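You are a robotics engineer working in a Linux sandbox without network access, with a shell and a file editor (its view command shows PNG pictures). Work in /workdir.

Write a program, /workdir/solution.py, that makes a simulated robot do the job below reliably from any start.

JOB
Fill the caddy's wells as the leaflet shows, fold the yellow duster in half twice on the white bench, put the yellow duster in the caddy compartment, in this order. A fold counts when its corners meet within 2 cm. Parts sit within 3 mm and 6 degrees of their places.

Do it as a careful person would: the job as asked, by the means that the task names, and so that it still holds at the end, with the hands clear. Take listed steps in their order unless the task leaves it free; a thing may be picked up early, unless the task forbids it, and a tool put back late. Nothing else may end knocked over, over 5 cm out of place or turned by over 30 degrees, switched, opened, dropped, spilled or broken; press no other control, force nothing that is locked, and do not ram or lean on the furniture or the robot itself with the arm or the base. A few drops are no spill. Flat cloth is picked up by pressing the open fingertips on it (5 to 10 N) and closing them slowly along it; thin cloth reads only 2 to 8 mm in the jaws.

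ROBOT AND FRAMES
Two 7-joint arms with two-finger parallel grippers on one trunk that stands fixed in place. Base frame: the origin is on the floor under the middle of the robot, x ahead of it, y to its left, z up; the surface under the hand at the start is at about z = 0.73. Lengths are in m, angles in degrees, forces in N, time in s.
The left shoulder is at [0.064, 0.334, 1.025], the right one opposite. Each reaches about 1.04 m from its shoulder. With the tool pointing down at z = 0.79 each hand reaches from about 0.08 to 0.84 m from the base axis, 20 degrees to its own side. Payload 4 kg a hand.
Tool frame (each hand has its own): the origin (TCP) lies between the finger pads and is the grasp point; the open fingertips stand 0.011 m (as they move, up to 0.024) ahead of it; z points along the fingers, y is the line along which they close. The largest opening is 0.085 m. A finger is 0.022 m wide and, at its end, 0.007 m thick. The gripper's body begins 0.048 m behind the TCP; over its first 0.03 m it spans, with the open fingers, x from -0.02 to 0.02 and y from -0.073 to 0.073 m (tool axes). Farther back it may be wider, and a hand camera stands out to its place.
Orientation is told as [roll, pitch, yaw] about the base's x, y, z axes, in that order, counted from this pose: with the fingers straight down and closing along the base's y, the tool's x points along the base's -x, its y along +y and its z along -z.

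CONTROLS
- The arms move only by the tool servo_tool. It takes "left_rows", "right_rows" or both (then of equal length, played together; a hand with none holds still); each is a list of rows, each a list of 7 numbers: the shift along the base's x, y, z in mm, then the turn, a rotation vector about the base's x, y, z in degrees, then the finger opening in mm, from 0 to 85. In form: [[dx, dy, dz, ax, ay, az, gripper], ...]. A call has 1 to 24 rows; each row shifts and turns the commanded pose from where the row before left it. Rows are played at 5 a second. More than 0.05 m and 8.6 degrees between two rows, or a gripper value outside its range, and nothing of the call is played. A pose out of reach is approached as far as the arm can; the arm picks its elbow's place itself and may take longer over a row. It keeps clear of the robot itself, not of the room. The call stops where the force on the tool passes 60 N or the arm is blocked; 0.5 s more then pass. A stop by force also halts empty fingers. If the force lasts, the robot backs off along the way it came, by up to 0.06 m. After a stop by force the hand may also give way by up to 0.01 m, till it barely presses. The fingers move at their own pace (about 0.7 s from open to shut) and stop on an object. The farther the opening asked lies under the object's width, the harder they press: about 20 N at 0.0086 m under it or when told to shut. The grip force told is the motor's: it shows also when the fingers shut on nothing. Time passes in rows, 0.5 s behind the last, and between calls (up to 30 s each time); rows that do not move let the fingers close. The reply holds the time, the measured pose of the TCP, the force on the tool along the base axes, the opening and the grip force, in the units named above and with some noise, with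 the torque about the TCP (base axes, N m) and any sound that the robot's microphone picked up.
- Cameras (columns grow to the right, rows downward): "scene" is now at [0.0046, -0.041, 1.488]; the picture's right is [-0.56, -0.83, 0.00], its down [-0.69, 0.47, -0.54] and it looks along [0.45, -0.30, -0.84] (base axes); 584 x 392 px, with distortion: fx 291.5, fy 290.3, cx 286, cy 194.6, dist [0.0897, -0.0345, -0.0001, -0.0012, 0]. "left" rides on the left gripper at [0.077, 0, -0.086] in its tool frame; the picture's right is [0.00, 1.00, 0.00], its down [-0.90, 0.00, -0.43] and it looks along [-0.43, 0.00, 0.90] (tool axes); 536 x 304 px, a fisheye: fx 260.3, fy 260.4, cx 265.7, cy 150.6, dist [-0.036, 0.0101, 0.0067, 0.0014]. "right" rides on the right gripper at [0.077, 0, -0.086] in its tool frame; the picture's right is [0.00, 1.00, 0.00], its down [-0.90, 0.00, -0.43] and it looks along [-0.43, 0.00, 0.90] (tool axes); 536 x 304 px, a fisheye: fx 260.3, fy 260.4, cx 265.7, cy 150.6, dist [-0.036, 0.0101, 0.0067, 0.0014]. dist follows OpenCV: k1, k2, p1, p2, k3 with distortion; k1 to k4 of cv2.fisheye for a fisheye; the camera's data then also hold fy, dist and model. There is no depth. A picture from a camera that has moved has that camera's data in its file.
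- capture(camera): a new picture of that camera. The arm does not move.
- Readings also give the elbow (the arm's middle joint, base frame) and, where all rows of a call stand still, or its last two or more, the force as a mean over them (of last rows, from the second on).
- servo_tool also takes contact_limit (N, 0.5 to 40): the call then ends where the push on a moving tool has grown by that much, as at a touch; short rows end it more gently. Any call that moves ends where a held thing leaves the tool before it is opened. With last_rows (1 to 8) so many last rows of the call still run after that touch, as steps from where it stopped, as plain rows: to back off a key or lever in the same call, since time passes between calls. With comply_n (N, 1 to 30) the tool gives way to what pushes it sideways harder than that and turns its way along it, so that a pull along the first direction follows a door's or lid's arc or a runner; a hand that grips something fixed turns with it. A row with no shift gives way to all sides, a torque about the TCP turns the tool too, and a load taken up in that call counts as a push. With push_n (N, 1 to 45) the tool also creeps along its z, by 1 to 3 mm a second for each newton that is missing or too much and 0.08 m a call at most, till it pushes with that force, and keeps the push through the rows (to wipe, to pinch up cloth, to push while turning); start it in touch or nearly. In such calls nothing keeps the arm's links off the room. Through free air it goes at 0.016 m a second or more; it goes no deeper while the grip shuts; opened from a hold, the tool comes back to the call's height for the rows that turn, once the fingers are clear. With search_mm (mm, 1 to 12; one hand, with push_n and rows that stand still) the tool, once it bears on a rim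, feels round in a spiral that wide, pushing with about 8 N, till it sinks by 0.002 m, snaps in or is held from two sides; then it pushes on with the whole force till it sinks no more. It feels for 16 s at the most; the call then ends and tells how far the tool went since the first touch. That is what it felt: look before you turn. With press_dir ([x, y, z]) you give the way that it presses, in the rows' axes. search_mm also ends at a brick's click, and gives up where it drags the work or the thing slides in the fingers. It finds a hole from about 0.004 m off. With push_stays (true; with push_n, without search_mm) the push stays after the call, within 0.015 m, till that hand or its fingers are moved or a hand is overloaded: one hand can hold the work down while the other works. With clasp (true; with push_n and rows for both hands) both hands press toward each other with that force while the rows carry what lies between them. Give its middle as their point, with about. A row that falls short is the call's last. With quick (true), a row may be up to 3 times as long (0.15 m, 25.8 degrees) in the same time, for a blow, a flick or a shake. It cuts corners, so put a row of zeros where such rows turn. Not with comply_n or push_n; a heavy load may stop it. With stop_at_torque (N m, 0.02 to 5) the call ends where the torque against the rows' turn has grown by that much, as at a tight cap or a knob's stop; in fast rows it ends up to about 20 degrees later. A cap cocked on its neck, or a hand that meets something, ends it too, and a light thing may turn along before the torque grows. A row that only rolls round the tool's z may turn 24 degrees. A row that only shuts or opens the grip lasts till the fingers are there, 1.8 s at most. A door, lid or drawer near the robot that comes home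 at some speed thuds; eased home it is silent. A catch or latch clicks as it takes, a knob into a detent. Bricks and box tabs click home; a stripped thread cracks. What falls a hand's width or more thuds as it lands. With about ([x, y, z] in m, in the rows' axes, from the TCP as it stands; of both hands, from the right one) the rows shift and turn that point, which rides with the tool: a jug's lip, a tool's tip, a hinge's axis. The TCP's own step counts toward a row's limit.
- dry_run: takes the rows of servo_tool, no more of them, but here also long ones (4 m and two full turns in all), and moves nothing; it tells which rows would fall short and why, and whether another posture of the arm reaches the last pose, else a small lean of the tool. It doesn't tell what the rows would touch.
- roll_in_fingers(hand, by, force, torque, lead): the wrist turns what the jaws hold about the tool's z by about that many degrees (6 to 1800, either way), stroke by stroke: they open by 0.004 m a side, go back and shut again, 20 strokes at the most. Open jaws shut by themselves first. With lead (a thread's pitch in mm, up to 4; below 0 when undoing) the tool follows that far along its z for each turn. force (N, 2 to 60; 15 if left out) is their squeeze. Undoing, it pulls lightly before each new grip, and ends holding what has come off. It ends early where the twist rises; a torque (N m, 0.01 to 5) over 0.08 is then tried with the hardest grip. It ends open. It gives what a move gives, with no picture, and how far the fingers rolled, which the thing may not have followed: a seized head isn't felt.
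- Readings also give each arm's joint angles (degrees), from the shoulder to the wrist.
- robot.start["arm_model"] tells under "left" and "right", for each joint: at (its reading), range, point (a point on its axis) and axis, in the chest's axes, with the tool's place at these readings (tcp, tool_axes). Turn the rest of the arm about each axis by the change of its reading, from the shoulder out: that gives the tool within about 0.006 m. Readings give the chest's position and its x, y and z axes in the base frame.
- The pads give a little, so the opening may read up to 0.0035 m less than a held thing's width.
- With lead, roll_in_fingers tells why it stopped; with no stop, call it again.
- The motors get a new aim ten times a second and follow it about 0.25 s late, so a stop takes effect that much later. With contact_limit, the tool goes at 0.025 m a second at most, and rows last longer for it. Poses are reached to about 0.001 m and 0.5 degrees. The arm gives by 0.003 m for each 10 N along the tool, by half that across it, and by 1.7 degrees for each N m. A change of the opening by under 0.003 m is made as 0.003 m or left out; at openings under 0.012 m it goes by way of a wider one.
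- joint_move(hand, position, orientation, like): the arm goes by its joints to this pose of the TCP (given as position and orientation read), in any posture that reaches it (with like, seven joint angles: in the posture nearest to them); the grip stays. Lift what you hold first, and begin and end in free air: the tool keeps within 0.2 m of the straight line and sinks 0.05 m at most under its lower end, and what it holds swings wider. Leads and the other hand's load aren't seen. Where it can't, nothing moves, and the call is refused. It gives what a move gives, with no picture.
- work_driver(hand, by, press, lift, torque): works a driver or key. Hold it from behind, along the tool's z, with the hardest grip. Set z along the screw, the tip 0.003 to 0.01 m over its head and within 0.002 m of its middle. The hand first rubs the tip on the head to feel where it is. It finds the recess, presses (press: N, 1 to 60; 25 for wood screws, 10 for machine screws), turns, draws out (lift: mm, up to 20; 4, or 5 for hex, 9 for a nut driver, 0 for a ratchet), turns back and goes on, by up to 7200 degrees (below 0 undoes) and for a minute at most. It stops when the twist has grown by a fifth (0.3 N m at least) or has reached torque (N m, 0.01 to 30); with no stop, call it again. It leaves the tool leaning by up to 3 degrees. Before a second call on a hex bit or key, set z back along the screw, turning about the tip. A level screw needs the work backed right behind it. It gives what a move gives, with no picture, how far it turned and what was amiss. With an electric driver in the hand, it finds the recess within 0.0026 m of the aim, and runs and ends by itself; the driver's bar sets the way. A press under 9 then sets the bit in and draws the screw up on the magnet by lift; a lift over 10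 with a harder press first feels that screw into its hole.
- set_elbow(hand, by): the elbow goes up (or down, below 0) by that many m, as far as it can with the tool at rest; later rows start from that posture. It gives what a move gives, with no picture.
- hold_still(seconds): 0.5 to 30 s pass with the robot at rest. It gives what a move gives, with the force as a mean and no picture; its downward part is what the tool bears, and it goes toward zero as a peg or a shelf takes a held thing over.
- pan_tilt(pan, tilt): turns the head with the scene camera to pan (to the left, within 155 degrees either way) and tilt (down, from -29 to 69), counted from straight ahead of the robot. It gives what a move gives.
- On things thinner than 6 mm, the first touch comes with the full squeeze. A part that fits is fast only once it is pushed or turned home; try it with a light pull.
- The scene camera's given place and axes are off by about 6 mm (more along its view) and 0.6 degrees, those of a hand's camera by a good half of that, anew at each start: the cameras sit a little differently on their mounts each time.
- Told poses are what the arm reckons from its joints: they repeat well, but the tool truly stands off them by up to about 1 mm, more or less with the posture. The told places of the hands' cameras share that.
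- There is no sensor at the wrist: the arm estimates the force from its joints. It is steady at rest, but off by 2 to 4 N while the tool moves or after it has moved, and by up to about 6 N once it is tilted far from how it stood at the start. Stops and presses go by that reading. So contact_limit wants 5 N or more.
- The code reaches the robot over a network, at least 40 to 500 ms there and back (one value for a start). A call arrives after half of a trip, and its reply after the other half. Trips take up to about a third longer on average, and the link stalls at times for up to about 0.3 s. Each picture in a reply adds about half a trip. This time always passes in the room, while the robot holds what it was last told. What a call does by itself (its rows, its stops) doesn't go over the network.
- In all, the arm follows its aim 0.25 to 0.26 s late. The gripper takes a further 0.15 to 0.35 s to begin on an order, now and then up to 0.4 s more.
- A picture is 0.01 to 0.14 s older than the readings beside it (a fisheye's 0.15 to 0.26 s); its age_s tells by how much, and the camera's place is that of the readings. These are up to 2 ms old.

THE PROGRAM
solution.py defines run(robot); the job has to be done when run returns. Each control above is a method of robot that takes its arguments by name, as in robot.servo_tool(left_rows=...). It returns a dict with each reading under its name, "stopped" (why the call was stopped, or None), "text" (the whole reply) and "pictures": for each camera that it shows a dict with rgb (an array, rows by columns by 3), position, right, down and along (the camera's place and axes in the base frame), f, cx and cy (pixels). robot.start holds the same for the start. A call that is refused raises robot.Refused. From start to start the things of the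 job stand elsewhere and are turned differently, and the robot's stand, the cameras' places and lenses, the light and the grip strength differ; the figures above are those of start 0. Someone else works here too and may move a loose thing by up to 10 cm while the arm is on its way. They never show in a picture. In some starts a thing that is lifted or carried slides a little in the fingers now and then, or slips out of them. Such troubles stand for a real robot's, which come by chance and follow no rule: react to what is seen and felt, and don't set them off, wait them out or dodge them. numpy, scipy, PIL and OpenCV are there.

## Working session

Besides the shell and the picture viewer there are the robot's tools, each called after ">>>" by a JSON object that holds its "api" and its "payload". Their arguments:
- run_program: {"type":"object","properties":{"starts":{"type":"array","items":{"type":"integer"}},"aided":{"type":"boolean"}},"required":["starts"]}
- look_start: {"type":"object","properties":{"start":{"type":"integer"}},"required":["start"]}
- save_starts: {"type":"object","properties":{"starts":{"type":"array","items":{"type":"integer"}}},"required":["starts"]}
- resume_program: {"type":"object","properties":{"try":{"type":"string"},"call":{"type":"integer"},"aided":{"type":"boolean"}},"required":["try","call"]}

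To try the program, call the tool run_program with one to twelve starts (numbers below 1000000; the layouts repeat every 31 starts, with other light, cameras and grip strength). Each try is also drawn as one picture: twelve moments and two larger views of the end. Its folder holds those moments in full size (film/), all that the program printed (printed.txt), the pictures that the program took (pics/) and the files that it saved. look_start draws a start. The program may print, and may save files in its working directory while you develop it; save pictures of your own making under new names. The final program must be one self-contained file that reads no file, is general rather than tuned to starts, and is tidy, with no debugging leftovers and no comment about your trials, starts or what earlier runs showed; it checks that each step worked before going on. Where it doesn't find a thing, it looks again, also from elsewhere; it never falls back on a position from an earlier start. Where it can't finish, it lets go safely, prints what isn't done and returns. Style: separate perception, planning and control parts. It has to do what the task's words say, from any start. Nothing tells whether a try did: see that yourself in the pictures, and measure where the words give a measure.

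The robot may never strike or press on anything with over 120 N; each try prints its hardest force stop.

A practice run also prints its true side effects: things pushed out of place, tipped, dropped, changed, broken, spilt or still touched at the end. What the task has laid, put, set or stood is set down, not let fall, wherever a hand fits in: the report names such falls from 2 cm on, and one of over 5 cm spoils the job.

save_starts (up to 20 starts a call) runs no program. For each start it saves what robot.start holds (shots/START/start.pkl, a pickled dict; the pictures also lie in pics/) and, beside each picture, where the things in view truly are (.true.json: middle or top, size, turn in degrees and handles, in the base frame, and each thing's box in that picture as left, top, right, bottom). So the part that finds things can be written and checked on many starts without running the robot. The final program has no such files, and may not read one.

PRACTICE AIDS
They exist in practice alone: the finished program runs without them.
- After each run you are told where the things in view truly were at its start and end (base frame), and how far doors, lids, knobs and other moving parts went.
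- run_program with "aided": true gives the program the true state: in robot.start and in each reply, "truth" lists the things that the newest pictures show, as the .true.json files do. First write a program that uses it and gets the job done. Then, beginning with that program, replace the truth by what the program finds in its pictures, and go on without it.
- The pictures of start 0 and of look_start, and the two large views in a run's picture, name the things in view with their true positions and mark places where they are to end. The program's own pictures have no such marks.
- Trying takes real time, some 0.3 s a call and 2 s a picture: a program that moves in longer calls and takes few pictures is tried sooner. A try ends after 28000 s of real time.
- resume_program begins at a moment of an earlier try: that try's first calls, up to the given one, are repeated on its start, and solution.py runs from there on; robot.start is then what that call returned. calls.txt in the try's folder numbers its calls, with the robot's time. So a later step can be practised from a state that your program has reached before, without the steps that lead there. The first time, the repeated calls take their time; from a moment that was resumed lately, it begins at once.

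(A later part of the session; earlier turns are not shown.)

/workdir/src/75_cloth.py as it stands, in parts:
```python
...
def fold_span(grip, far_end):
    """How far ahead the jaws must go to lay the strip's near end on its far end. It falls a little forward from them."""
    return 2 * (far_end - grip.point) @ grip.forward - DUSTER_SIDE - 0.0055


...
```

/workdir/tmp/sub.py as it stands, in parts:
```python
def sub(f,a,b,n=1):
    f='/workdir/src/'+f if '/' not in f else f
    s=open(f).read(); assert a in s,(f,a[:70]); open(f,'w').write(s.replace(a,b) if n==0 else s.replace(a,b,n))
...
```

View /workdir/tmp/a.png

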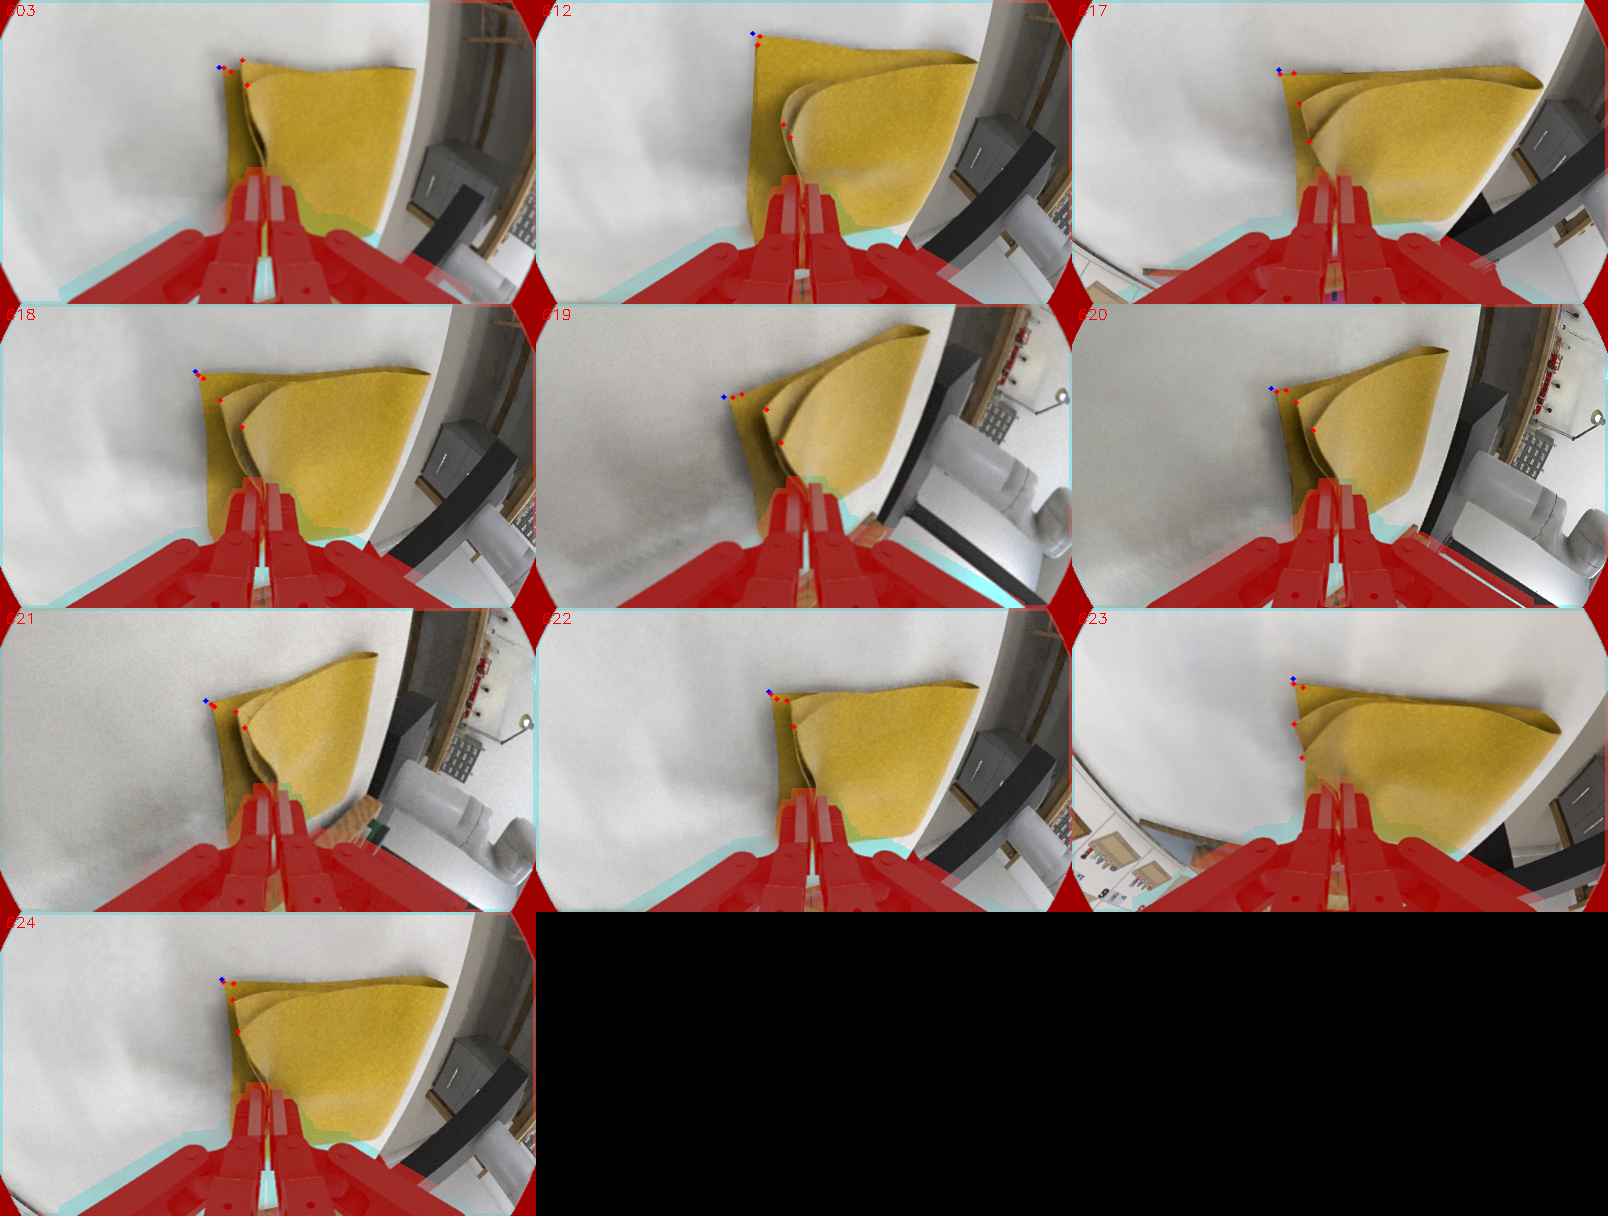

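```bash
cd /workdir && cat > tmp/e.py <<'E'
from sub import *
sub('src/75_cloth.py','DUSTER_SIDE - 0.0055','DUSTER_SIDE - 0.0075')
E
PYTHONPATH=tmp python3 tmp/e.py; cat src/85_fill.py; grep -H LABEL runs/04[4-9]*/log.txt | cut -c6-150 | head -150
```

```text
# --------------------------------------------------------------------------------------
# Control: filling the wells
# --------------------------------------------------------------------------------------

TOUCH = 6.0
SIGHT_HEIGHT = 0.022
SEAT_PLAY = 0.005
LABEL_PLAY = np.radians(3)


class Filler:
    """Moves the parts, one transfer at a time.

    `engaged` tells whether the fingers are down round a part, `hold` its pose in the tool frame once they
    grip it, and `span` its width between them.
    """

    def __init__(self, bench):
        self.bench, self.rig, self.scene = bench, bench.rig, bench.scene
        self.part = self.hand = self.hold = self.span = None
        self.engaged = False

    def fill_all(self):
        for part in self.bench.survey():
            self.fill(part)
            if part.label and not self.face_label(part):
                print(f"{part.name}: its label could not be turned to the front")

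    def check_all(self):
        """Sees that all parts still sit in their wells."""
        bench, scene = self.bench, self.scene
        unseen = dict(enumerate(scene.filled))
        for spot in ((0.03, 0.0), (0.09, 0.07), (0.09, -0.07), (0.15, 0.0)):
            view = bench.look_over(place(scene.caddy, [*spot, 0.0]), 0.89)
            bench.follow_caddy(view)
            unseen = {well: part for well, part in unseen.items() if not is_seated([view], scene, part, well)}
            if not unseen:
                return
        raise Setback("no longer seen in its well: " + ", ".join(part.name for part in unseen.values()))

    def fill(self, part):
        """Puts a part in the next well. After a setback it looks for the part anew, after every second one for all loose parts."""
        bench, scene, setbacks = self.bench, self.scene, 0
        for _ in range(16):
            self.part = part
            try:
                self.carry_out(self.choose(part))
            except Setback as setback:
                print(f"{self.part.name}: {setback}")
                self.get_rid()
                setbacks += 1
                bench.look_again(self.part, everything=setbacks % 2 == 0)
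                if length(scene.parts[part].p - scene.next_seat().p) < 0.006:
                    self.confirm(part, bench.look_over(scene.parts[part].p, 0.86))
            if part in scene.filled:
                return
            if setbacks > 6:
                break
        raise Setback(f"the {part.name} would not go into its well")

    def hands(self):
        return Hands({hand: wrist_roll(hand, self.rig.aim[hand]) for hand in HANDS},
                     {hand: 1.0 * (hand != self.bench.hand) + 0.5 * (hand not in self.bench.calibrated) for hand in HANDS})

    def choose(self, part):
        """The cheapest next transfer that the robot expects to be able to follow."""
        rig, bench = self.rig, self.bench
        for transfer in next_transfers(self.scene, part, self.hands())[:8]:
            hand = transfer.hand
            bench.use(hand)
            bench.turn_to(hand, transfer.pick.p)
            there = bench.way(hand, rig.aim[hand], transfer.pick, rig.last_joint(hand))
            onward = bench.way(hand, transfer.pick, transfer.put, wrist_roll(hand, transfer.pick))
            away = [moved(transfer.put, UP * 0.05)]
            if there and onward and rig.would_reach({hand: there}) and rig.would_reach({hand: there + onward + away}):
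                return transfer
        raise Setback("there is no way to take it")

    def carry_out(self, transfer):
        self.part, self.hand = transfer.part, transfer.hand
        if not self.take(transfer.pick):
            return
        self.rig.shift([self.hand], UP * 0.012, 0.006)
        self.check_grip()
        if transfer.to_well:
            self.insert(transfer.put)
            self.let_go()
            if not self.confirm(self.part, self.rig.look(self.hand)):
                raise Setback("it does not sit in its well")
        else:
            self.set_down(transfer.put)
            self.let_go()
            self.check_put()

    def over(self, tool):
        """The tool raised so that its fingertips are clear of the part."""
        top = place(self.scene.parts[self.part], part_skin(self.part, 0.008))[:, 2].max()
        lowest = place(tool, hand_skin(opening_for(self.span, FINGER_PLAY)))[:, 2].min()
        return moved(tool, UP * (top + 0.012 - lowest))

    def take(self, pick):
        """Grips the part, unless it stands a little otherwise than was planned for."""
        rig, scene, part, hand = self.rig, self.scene, self.part, self.hand
        planned = scene.parts[part]
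        self.span = span_of(part, hold_of(pick, planned))
        self.bench.travel(hand, self.over(pick), opening_for(self.span, FINGER_PLAY))
        pose, score = check_part([rig.look(hand)], scene, part, planned)
        log('TAKE',part.name,round(score,2),(pose.p-planned.p)*1000)
        if score < LIKELY:
            raise Setback("it is not where it was seen")
        scene.parts[part] = pose = settled(scene, part, pose)
        shift = level(middle_of(part, pose) - middle_of(part, planned))
        if length(shift) > 0.004 or pose.R[:, 2] @ planned.R[:, 2] < np.cos(np.radians(7)):
            return False
        aim = rig.corrected(hand, moved(pick, shift))
        rig.move({hand: self.over(aim)})
        self.engaged = True
        if rig.move({hand: aim}, 0.005, contact_limit=TOUCH + 1):
            if rig.pose[hand].p[2] > pick.p[2] + 0.002:
                raise Setback("the fingers met something on the way down")
            rig.shift([hand], UP * 0.003)
        rig.grip([hand], 0.0, 1)
        rig.rest()
        self.hold = hold_of(rig.pose[hand], pose)
        self.check_grip()
        return True

    def holds(self):
        return self.hold is not None and -0.008 < self.rig.width(self.hand) - self.span < 0.002

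    def check_grip(self):
        if not self.holds():
            raise Setback("it is not in the fingers")

    def carry_to(self, tool):
        """Takes the part to a pose of the tool and looks how it lies in the fingers and where the caddy is.

        Tells whether both are about as they were thought to be.
        """
        rig, scene, part, hand, before = self.rig, self.scene, self.part, self.hand, self.hold
        self.bench.travel(hand, tool, load=(part, before))
        self.check_grip()
        view = rig.look(hand)
        hold, share = find_held(view.without(scene.bodies(without=[part])), part, before)
        if share < 0.28:
            raise Setback("it could not be made out in the fingers")
        self.hold, scene.parts[part] = hold, compose(view.tool, hold)
        astray = self.bench.follow_caddy(view) if view.camera.R[2, 2] < -0.6 else 0.0
        log('SIGHT',round(share,2),(hold.p-before.p)*1000,round(hold_tilt(hold)-hold_tilt(before),1),round(astray*1000,1),rig.width(hand))
        return astray < 0.005 and length(hold.p - before.p) < 0.006 and abs(hold_tilt(hold) - hold_tilt(before)) < 7

    def new_put(self, into):
        clearance, roll = Clearance(self.scene, self.part), wrist_roll(self.hand, self.rig.aim[self.hand])
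        cost, put = best_put(clearance, into(clearance), self.hand, self.hold, roll)
        if not np.isfinite(cost):
            raise Setback("it can't be set down as it lies in the fingers")
        return put

    def set_down(self, put):
        """Lowers the part in the compartment until that bears it."""
        for _ in range(3):
            if self.carry_to(moved(put, UP * SIGHT_HEIGHT)):
                break
            put = self.new_put(into_compartment)
        self.lower(SIGHT_HEIGHT + 0.01)
        self.check_grip()
        self.scene.parts[self.part] = compose(self.rig.pose[self.hand], self.hold)

    def lower(self, most):
        """Down until something bears the hand, and back till it barely presses."""
        if self.rig.shift([self.hand], -UP * most, 0.0025, contact_limit=TOUCH):
            self.rig.shift([self.hand], UP * 0.001)

    def insert(self, put):
        """Sights the part on its well and lowers it; where it lands on the rim, it is felt into the well."""
        rig, scene, part, hand = self.rig, self.scene, self.part, self.hand

        def at(height):
            return tool_for(self.hold, moved(scene.next_seat(), UP * (WELL_DEPTH + height)), swing_and_twist(put.R)[1])

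        def way_left():
            return compose(rig.pose[hand], self.hold).p[2] - scene.next_seat().p[2]

        for _ in range(5):
            if not self.carry_to(at(SIGHT_HEIGHT)):
                put = self.new_put(into_well)
                continue
            rig.move({hand: rig.corrected(hand, at(0.005))}, 0.01)
            rig.shift([hand], -UP * (WELL_DEPTH + 0.01), 0.0025, contact_limit=TOUCH + 1)
            log('DOWN',(compose(rig.pose[hand], self.hold).p-scene.next_seat().p)@tool_frame(at(0).R[:,0])*1000,rig.force(hand))
            for enough, feeling in ((0.003, {}), (SEAT_PLAY, {}), (SEAT_PLAY, {"search_mm": 2.5})):
                if way_left() > enough:
                    rig.press([hand], 8, rows=8, **feeling)
                    log('FELT',feeling,(compose(rig.pose[hand], self.hold).p-scene.next_seat().p)@tool_frame(at(0).R[:,0])*1000,rig.force(hand))
            self.check_grip()
            if way_left() <= SEAT_PLAY:
                rig.shift([hand], UP * 0.001)
                scene.parts[part] = scene.next_seat()
                return
            rig.shift([hand], UP * (max(WELL_DEPTH - way_left(), 0.0) + 0.008), 0.004)
        raise Setback("it would not go into its well")

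    def let_go(self):
        """Opens the fingers and raises them clear of the part."""
        rig, hand = self.rig, self.hand
        if not self.engaged:
            return
        if rig.opening[hand] == 0.0:
            rig.grip([hand], opening_for(self.span, RELEASE_PLAY), 1)
        self.hold, self.engaged = None, False
        rig.settle(hand)
        rig.move({hand: leaned_into_reach(hand, rig.aim[hand].p + UP * 0.065, rig.aim[hand].R)}, 0.015)

    def get_rid(self):
        """Frees the hand: what it holds is set down in the compartment, or failing that right under it."""
        if self.holds():
            try:
                self.set_down(self.new_put(into_compartment))
            except Setback:
                self.lower(0.15 if self.holds() else 0.0)
        self.let_go()

    def check_put(self):
        """Sees that the part is where it was put in the compartment."""
        scene, part = self.scene, self.part
        views = [self.rig.look(self.hand), self.bench.look_over(middle_of(part, scene.parts[part]))]
        pose, score = check_part(views, scene, part, scene.parts[part])
        log('PUT',part.name,round(score,2),(pose.p-scene.parts[part].p)*1000)
        if score < LIKELY:
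            raise Setback("it is not where it was put")
        scene.parts[part] = settled(scene, part, pose)

    def confirm(self, part, view):
        """Counts the part as done if the view shows it seated in the next well."""
        scene, well = self.scene, len(self.scene.filled)
        self.bench.follow_caddy(view)
        if is_seated([view], scene, part, well):
            scene.filled.append(part)
            scene.parts[part] = scene.seat(well)
        return part in scene.filled

    def label_error(self, part):
        """By how much a seated part's label is turned from the front, as seen from the side of the empty wells."""
        bench, scene, well = self.bench, self.scene, self.scene.filled.index(part)
        label = place(scene.seat(well), UP * part.label[1])
        its_end = scene.caddy.R @ along(np.pi + np.radians(part.label[3] / 2))
        view = bench.look_over(label, label[2], (-0.055, 0.0, 0.05), its_end)
        bench.follow_caddy(view)
        return find_label([view.without(scene.bodies(without=scene.filled))], stub_of(part), scene.seat(well))[0]

    def face_label(self, part):
        """Turns a seated part, stroke by stroke, until its label is to the front; tells whether it is."""
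        for _ in range(6):
            try:
                error = self.label_error(part)
                log('LABEL', part.name, round(np.degrees(error)), label_truth(part))
                if abs(error) < LABEL_PLAY:
                    return True
                self.twist(twists(self.scene, part, -error, self.hands()))
            except Setback as setback:
                print(f"{part.name}: {setback}")
                self.let_go()
        return False

    def twist(self, options):
        if not options:
            raise Setback("there is no room to turn it")
        _, self.part, _, self.hand, pick, put = options[0]
        log('TWIST', self.hand, round(options[0].cost, 1), round(np.degrees(turn_vector(put.R @ pick.R.T)[2])), round(np.degrees(np.arcsin(pick.R[2, 0]))))
        self.bench.use(self.hand)
        if self.take(pick):
            aim = self.rig.aim[self.hand]
            self.rig.move({self.hand: Pose(aim.p, put.R @ pick.R.T @ aim.R)})
            log('TWISTED', self.rig.force(self.hand))
            self.let_go()
045_start435/log.txt:  90.1 LABEL green wax pot -124 (-78, 0, [0.352, -0.287], 88.0)
045_start435/log.txt: 115.5 LABEL green wax pot 22 (22, 0, [0.352, -0.288], 88.0)
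045_start435/log.txt: 167.8 LABEL green wax pot -2 (0, 0, [0.352, -0.288], 88.0)
045_start435/log.txt: 201.9 LABEL orange polish bottle 124 (123, 0, [0.352, -0.288], 88.0)
045_start435/log.txt: 230.6 LABEL orange polish bottle 60 (53, 0, [0.352, -0.288], 88.0)
045_start435/log.txt: 259.1 LABEL orange polish bottle -8 (-7, 0, [0.352, -0.288], 88.0)
045_start435/log.txt: 278.7 LABEL orange polish bottle 0 (1, 0, [0.352, -0.288], 88.0)
045_start435/log.txt: 314.1 LABEL blue polish bottle -44 (-46, 0, [0.352, -0.288], 88.0)
045_start435/log.txt: 343.7 LABEL blue polish bottle -2 (-2, 0, [0.352, -0.288], 88.0)
045_start435/log.txt: 377.3 LABEL white swab tube -98 (-130, 0, [0.352, -0.288], 88.0)
045_start435/log.txt: 406.7 LABEL white swab tube -40 (-32, 0, [0.352, -0.288], 88.0)
045_start435/log.txt: 433.5 LABEL white swab tube 2 (7, 0, [0.352, -0.288], 88.0)
045_start436/log.txt: 103.5 LABEL green wax pot 80 (89, 0, [0.429, 0.079], -45.0)
045_start436/log.txt: 130.3 LABEL green wax pot 6 (9, 0, [0.429, 0.079], -45.0)
045_start436/log.txt: 153.1 LABEL green wax pot 4 (3, 0, [0.429, 0.079], -45.0)
045_start436/log.txt: 176.3 LABEL green wax pot 2 (-1, 0, [0.429, 0.079], -45.0)
045_start436/log.txt: 218.6 LABEL orange polish bottle -174 (-173, 0, [0.429, 0.079], -45.0)
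045_start436/log.txt: 246.1 LABEL orange polish bottle -106 (-93, 0, [0.429, 0.079], -45.0)
045_start436/log.txt: 274.9 LABEL orange polish bottle 14 (12, 0, [0.429, 0.079], -45.0)
045_start436/log.txt: 299.4 LABEL orange polish bottle 0 (-2, 0, [0.429, 0.079], -45.0)
045_start436/log.txt: 340.6 LABEL blue polish bottle -26 (-26, 0, [0.429, 0.079], -45.0)
045_start436/log.txt: 366.3 LABEL blue polish bottle 0 (0, 0, [0.429, 0.079], -45.0)
045_start436/log.txt: 407.6 LABEL white swab tube 134 (129, 0, [0.429, 0.079], -45.0)
045_start436/log.txt: 433.9 LABEL white swab tube 48 (50, 0, [0.429, 0.079], -45.0)
045_start436/log.txt: 458.9 LABEL white swab tube 0 (1, 0, [0.429, 0.079], -45.0)
045_start439/log.txt:  84.8 LABEL green wax pot 150 (150, 0, [0.524, -0.027], 52.0)
045_start439/log.txt: 112.3 LABEL green wax pot -2 (-1, 0, [0.525, -0.027], 53.0)
045_start439/log.txt: 149.8 LABEL orange polish bottle 164 (163, 0, [0.525, -0.027], 53.0)
045_start439/log.txt: 176.2 LABEL orange polish bottle 74 (64, 0, [0.525, -0.027], 53.0)
045_start439/log.txt: 201.8 LABEL orange polish bottle -14 (-12, 0, [0.525, -0.027], 53.0)
045_start439/log.txt: 224.3 LABEL orange polish bottle 2 (3, 0, [0.525, -0.027], 53.0)
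045_start439/log.txt: 261.0 LABEL blue polish bottle -104 (-74, 0, [0.526, -0.027], 53.0)
045_start439/log.txt: 287.8 LABEL blue polish bottle 26 (26, 0, [0.526, -0.028], 53.0)
045_start439/log.txt: 310.7 LABEL blue polish bottle 0 (0, 0, [0.526, -0.028], 53.0)
045_start439/log.txt: 346.9 LABEL white swab tube 94 (74, 0, [0.526, -0.028], 53.0)
045_start439/log.txt: 371.3 LABEL white swab tube -26 (-20, 0, [0.526, -0.028], 53.0)
045_start439/log.txt: 393.5 LABEL white swab tube 2 (4, 0, [0.526, -0.028], 53.0)
045_start440/log.txt:  93.3 LABEL green wax pot 76 (73, 0, [0.395, 0.069], -139.0)
045_start440/log.txt: 117.6 LABEL green wax pot -4 (-3, 0, [0.395, 0.069], -139.0)
045_start440/log.txt: 139.4 LABEL green wax pot 0 (1, 0, [0.395, 0.069], -139.0)
045_start441/log.txt:  86.8 LABEL green wax pot 0 (0, 0, [0.445, 0.058], -44.0)
045_start441/log.txt: 124.7 LABEL orange polish bottle -106 (-113, 0, [0.445, 0.058], -44.0)
045_start441/log.txt: 150.2 LABEL orange polish bottle -4 (-8, 0, [0.445, 0.058], -44.0)
045_start441/log.txt: 170.9 LABEL orange polish bottle 0 (-4, 0, [0.445, 0.058], -44.0)
045_start441/log.txt: 205.8 LABEL blue polish bottle -52 (-62, 0, [0.445, 0.058], -44.0)
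045_start441/log.txt: 229.5 LABEL blue polish bottle -12 (-10, 0, [0.445, 0.058], -44.0)
045_start441/log.txt: 250.2 LABEL blue polish bottle 0 (2, 0, [0.445, 0.058], -44.0)
045_start441/log.txt: 284.5 LABEL white swab tube 0 (2, 0, [0.445, 0.058], -44.0)
045_start447/log.txt:  97.4 LABEL green wax pot 48 (47, 0, [0.457, -0.042], -37.0)
045_start447/log.txt: 121.5 LABEL green wax pot -2 (-1, 0, [0.457, -0.043], -37.0)
045_start447/log.txt: 163.4 LABEL orange polish bottle 76 (83, 0, [0.457, -0.043], -37.0)
045_start447/log.txt: 190.3 LABEL orange polish bottle 8 (7, 0, [0.457, -0.043], -37.0)
045_start447/log.txt: 213.4 LABEL orange polish bottle 0 (-2, 0, [0.457, -0.043], -37.0)
045_start447/log.txt: 253.3 LABEL blue polish bottle -18 (-19, 0, [0.457, -0.043], -37.0)
045_start447/log.txt: 278.0 LABEL blue polish bottle 2 (-1, 0, [0.457, -0.043], -37.0)
045_start447/log.txt: 338.4 LABEL white swab tube -112 (-51, 0, [0.458, -0.043], -37.0)
045_start447/log.txt: 365.7 LABEL white swab tube 84 (62, 0, [0.458, -0.043], -37.0)
045_start447/log.txt: 391.6 LABEL white swab tube -28 (-22, 0, [0.458, -0.043], -37.0)
045_start447/log.txt: 415.7 LABEL white swab tube 0 (6, 0, [0.458, -0.043], -37.0)
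045_start450/log.txt: 105.1 LABEL green wax pot -102 (-95, 0, [0.482, 0.051], -49.0)
045_start450/log.txt: 132.5 LABEL green wax pot 6 (6, 0, [0.482, 0.05], -48.0)
045_start450/log.txt: 155.8 LABEL green wax pot 0 (0, 0, [0.482, 0.05], -48.0)
045_start450/log.txt: 199.6 LABEL orange polish bottle -104 (-127, 0, [0.482, 0.05], -48.0)
045_start450/log.txt: 226.6 LABEL orange polish bottle -56 (-57, 0, [0.482, 0.05], -48.0)
045_start450/log.txt: 253.1 LABEL orange polish bottle -2 (-2, 0, [0.482, 0.05], -48.0)
045_start450/log.txt: 294.9 LABEL blue polish bottle 176 (175, 0, [0.482, 0.05], -48.0)
045_start450/log.txt: 322.8 LABEL blue polish bottle 76 (75, 0, [0.482, 0.05], -48.0)
045_start450/log.txt: 350.3 LABEL blue polish bottle 0 (-1, 0, [0.482, 0.05], -48.0)
045_start450/log.txt: 543.2 LABEL white swab tube 52 (53, 0, [0.482, 0.05], -48.0)
045_start450/log.txt: 568.1 LABEL white swab tube 2 (2, 0, [0.482, 0.05], -49.0)
045_start453/log.txt:  84.6 LABEL green wax pot -136 (-155, 0, [0.511, -0.021], 147.0)
045_start453/log.txt: 110.0 LABEL green wax pot -20 (-19, 0, [0.511, -0.021], 147.0)
045_start453/log.txt: 129.6 LABEL green wax pot 0 (1, 0, [0.511, -0.02], 146.0)
045_start453/log.txt: 165.4 LABEL orange polish bottle 68 (72, 0, [0.511, -0.02], 146.0)
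045_start453/log.txt: 193.2 LABEL orange polish bottle 0 (4, 0, [0.511, -0.02], 146.0)
045_start453/log.txt: 228.4 LABEL blue polish bottle -62 (-64, 0, [0.511, -0.02], 146.0)
045_start453/log.txt: 257.0 LABEL blue polish bottle 2 (-1, 0, [0.511, -0.021], 146.0)
045_start453/log.txt: 292.2 LABEL white swab tube 4 (7, 0, [0.511, -0.021], 146.0)
045_start453/log.txt: 312.6 LABEL white swab tube -2 (2, 0, [0.511, -0.021], 146.0)
045_start454/log.txt:  99.3 LABEL green wax pot 162 (162, 0, [0.439, -0.015], -43.0)
045_start454/log.txt: 127.6 LABEL green wax pot 0 (0, 0, [0.439, -0.015], -43.0)
045_start454/log.txt: 164.5 LABEL orange polish bottle 156 (154, 0, [0.439, -0.015], -43.0)
045_start454/log.txt: 190.7 LABEL orange polish bottle 72 (74, 0, [0.439, -0.015], -43.0)
045_start454/log.txt: 216.3 LABEL orange polish bottle 2 (1, 0, [0.439, -0.015], -43.0)
045_start454/log.txt: 366.4 LABEL blue polish bottle 30 (28, 0, [0.439, -0.015], -43.0)
045_start454/log.txt: 389.8 LABEL blue polish bottle 2 (-2, 0, [0.439, -0.015], -43.0)
045_start454/log.txt: 445.0 LABEL white swab tube 96 (85, 0, [0.439, -0.015], -43.0)
045_start454/log.txt: 470.1 LABEL white swab tube -14 (-11, 0, [0.439, -0.015], -43.0)
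045_start454/log.txt: 492.1 LABEL white swab tube -2 (3, 0, [0.439, -0.015], -43.0)
045_start460/log.txt:  83.7 LABEL green wax pot -106 (-98, 0, [0.499, 0.079], -45.0)
045_start460/log.txt: 109.4 LABEL green wax pot 6 (8, 0, [0.499, 0.079], -45.0)
045_start460/log.txt: 128.8 LABEL green wax pot 2 (2, 0, [0.499, 0.079], -45.0)
045_start460/log.txt: 255.7 LABEL orange polish bottle -166 (-170, 0, [0.499, 0.079], -45.0)
045_start460/log.txt: 280.3 LABEL orange polish bottle -106 (-92, 0, [0.499, 0.079], -45.0)
045_start460/log.txt: 306.5 LABEL orange polish bottle 16 (14, 0, [0.499, 0.079], -45.0)
045_start460/log.txt: 328.8 LABEL orange polish bottle 0 (-2, 0, [0.499, 0.079], -45.0)
045_start461/log.txt: 106.6 LABEL green wax pot 138 (137, 0, [0.359, -0.147], -90.0)
045_start461/log.txt: 134.7 LABEL green wax pot 0 (-1, 0, [0.359, -0.147], -90.0)
045_start461/log.txt: 174.0 LABEL orange polish bottle -100 (-69, 0, [0.359, -0.147], -90.0)
045_start461/log.txt: 208.7 LABEL orange polish bottle 38 (32, 0, [0.359, -0.147], -90.0)
045_start461/log.txt: 233.5 LABEL orange polish bottle -4 (-6, 0, [0.359, -0.147], -90.0)
045_start461/log.txt: 256.8 LABEL orange polish bottle 0 (-1, 0, [0.359, -0.147], -90.0)
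045_start461/log.txt: 305.2 LABEL blue polish bottle 26 (23, 0, [0.359, -0.147], -90.0)
045_start461/log.txt: 329.1 LABEL blue polish bottle 0 (-3, 0, [0.359, -0.147], -90.0)
045_start461/log.txt: 365.2 LABEL white swab tube 56 (58, 0, [0.359, -0.147], -90.0)
045_start461/log.txt: 388.7 LABEL white swab tube -2 (2, 0, [0.359, -0.147], -90.0)
045_start462/log.txt:  82.5 LABEL green wax pot -114 (-135, 0, [0.418, 0.131], -135.0)
045_start462/log.txt: 107.2 LABEL green wax pot -22 (-20, 0, [0.418, 0.131], -135.0)
045_start462/log.txt: 127.5 LABEL green wax pot -2 (1, 0, [0.418, 0.131], -135.0)
045_start462/log.txt: 161.2 LABEL orange polish bottle -20 (-20, 0, [0.418, 0.131], -135.0)
045_start462/log.txt: 182.7 LABEL orange polish bottle 0 (-1, 0, [0.418, 0.131], -135.0)
045_start462/log.txt: 218.1 LABEL blue polish bottle 66 (59, 0, [0.418, 0.131], -135.0)
045_start462/log.txt: 241.7 LABEL blue polish bottle -4 (-7, 0, [0.418, 0.131], -135.0)
045_start462/log.txt: 262.7 LABEL blue polish bottle -2 (-3, 0, [0.418, 0.131], -135.0)
045_start462/log.txt: 299.5 LABEL white swab tube 48 (53, 0, [0.418, 0.131], -135.0)
045_start462/log.txt: 320.8 LABEL white swab tube 4 (5, 0, [0.418, 0.131], -135.0)
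045_start462/log.txt: 340.6 LABEL white swab tube 0 (0, 0, [0.418, 0.131], -135.0)
048_start603/log.txt:  89.1 LABEL green wax pot 2 (1, 0, [0.464, -0.027], -45.0)
048_start603/log.txt: 124.5 LABEL orange polish bottle 130 (127, 0, [0.464, -0.027], -45.0)
048_start603/log.txt: 149.7 LABEL orange polish bottle 52 (47, 0, [0.464, -0.027], -45.0)
048_start603/log.txt: 173.6 LABEL orange polish bottle -4 (-6, 0, [0.464, -0.027], -45.0)
048_start603/log.txt: 195.8 LABEL orange polish bottle 0 (-2, 0, [0.464, -0.027], -45.0)
048_start603/log.txt: 232.8 LABEL blue polish bottle 116 (118, 0, [0.464, -0.027], -45.0)
048_start603/log.txt: 259.2 LABEL blue polish bottle 20 (18, 0, [0.464, -0.027], -45.0)
048_start603/log.txt: 281.8 LABEL blue polish bottle -4 (-2, 0, [0.464, -0.027], -45.0)
048_start603/log.txt: 304.4 LABEL blue polish bottle 2 (1, 0, [0.464, -0.027], -45.0)
048_start603/log.txt: 349.3 LABEL white swab tube 152 (150, 0, [0.464, -0.027], -45.0)
048_start603/log.txt: 372.8 LABEL white swab tube 62 (69, 0, [0.464, -0.027], -45.0)
048_start603/log.txt: 395.9 LABEL white swab tube 10 (8, 0, [0.464, -0.027], -45.0)
048_start603/log.txt: 416.8 LABEL white swab tube 0 (-2, 0, [0.464, -0.027], -45.0)
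048_start612/log.txt: 101.0 LABEL green wax pot -54 (-55, 0, [0.429, 0.079], -45.0)
048_start612/log.txt: 126.8 LABEL green wax pot -4 (-2, 0, [0.428, 0.079], -45.0)
048_start612/log.txt: 150.5 LABEL green wax pot 2 (2, 0, [0.428, 0.079], -45.0)
048_start612/log.txt: 190.6 LABEL orange polish bottle -56 (-56, 0, [0.428, 0.079], -45.0)
048_start612/log.txt: 217.5 LABEL orange polish bottle -2 (0, 0, [0.428, 0.079], -45.0)
048_start612/log.txt: 258.4 LABEL blue polish bottle -106 (-149, 0, [0.428, 0.079], -45.0)
048_start612/log.txt: 287.9 LABEL blue polish bottle -48 (-49, 0, [0.429, 0.079], -45.0)
048_start612/log.txt: 315.1 LABEL blue polish bottle -4 (-2, 0, [0.429, 0.079], -45.0)
048_start612/log.txt: 339.7 LABEL blue polish bottle 0 (2, 0, [0.429, 0.079], -45.0)
048_start612/log.txt: 394.0 LABEL white swab tube 142 (139, 0, [0.429, 0.079], -45.0)
048_start612/log.txt: 420.3 LABEL white swab tube 60 (59, 0, [0.429, 0.079], -45.0)
048_start612/log.txt: 445.4 LABEL white swab tube 0 (-1, 0, [0.429, 0.079], -45.0)
048_start613/log.txt: 150.6 LABEL green wax pot -112 (-85, 0, [0.407, 0.102], -139.0)
048_start613/log.txt: 183.1 LABEL green wax pot 26 (27, 0, [0.407, 0.102], -139.0)
048_start613/log.txt: 208.2 LABEL green wax pot -2 (1, 0, [0.407, 0.102], -139.0)
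048_start613/log.txt: 316.4 LABEL orange polish bottle -34 (-31, 0, [0.407, 0.102], -139.0)
048_start613/log.txt: 343.9 LABEL orange polish bottle -2 (3, 0, [0.407, 0.102], -139.0)
048_start613/log.txt: 386.8 LABEL blue polish bottle 68 (54, 0, [0.407, 0.102], -139.0)
048_start613/log.txt: 416.2 LABEL blue polish bottle -14 (-14, 0, [0.407, 0.102], -139.0)
048_start613/log.txt: 442.5 LABEL blue polish bottle -2 (0, 0, [0.407, 0.102], -139.0)
```

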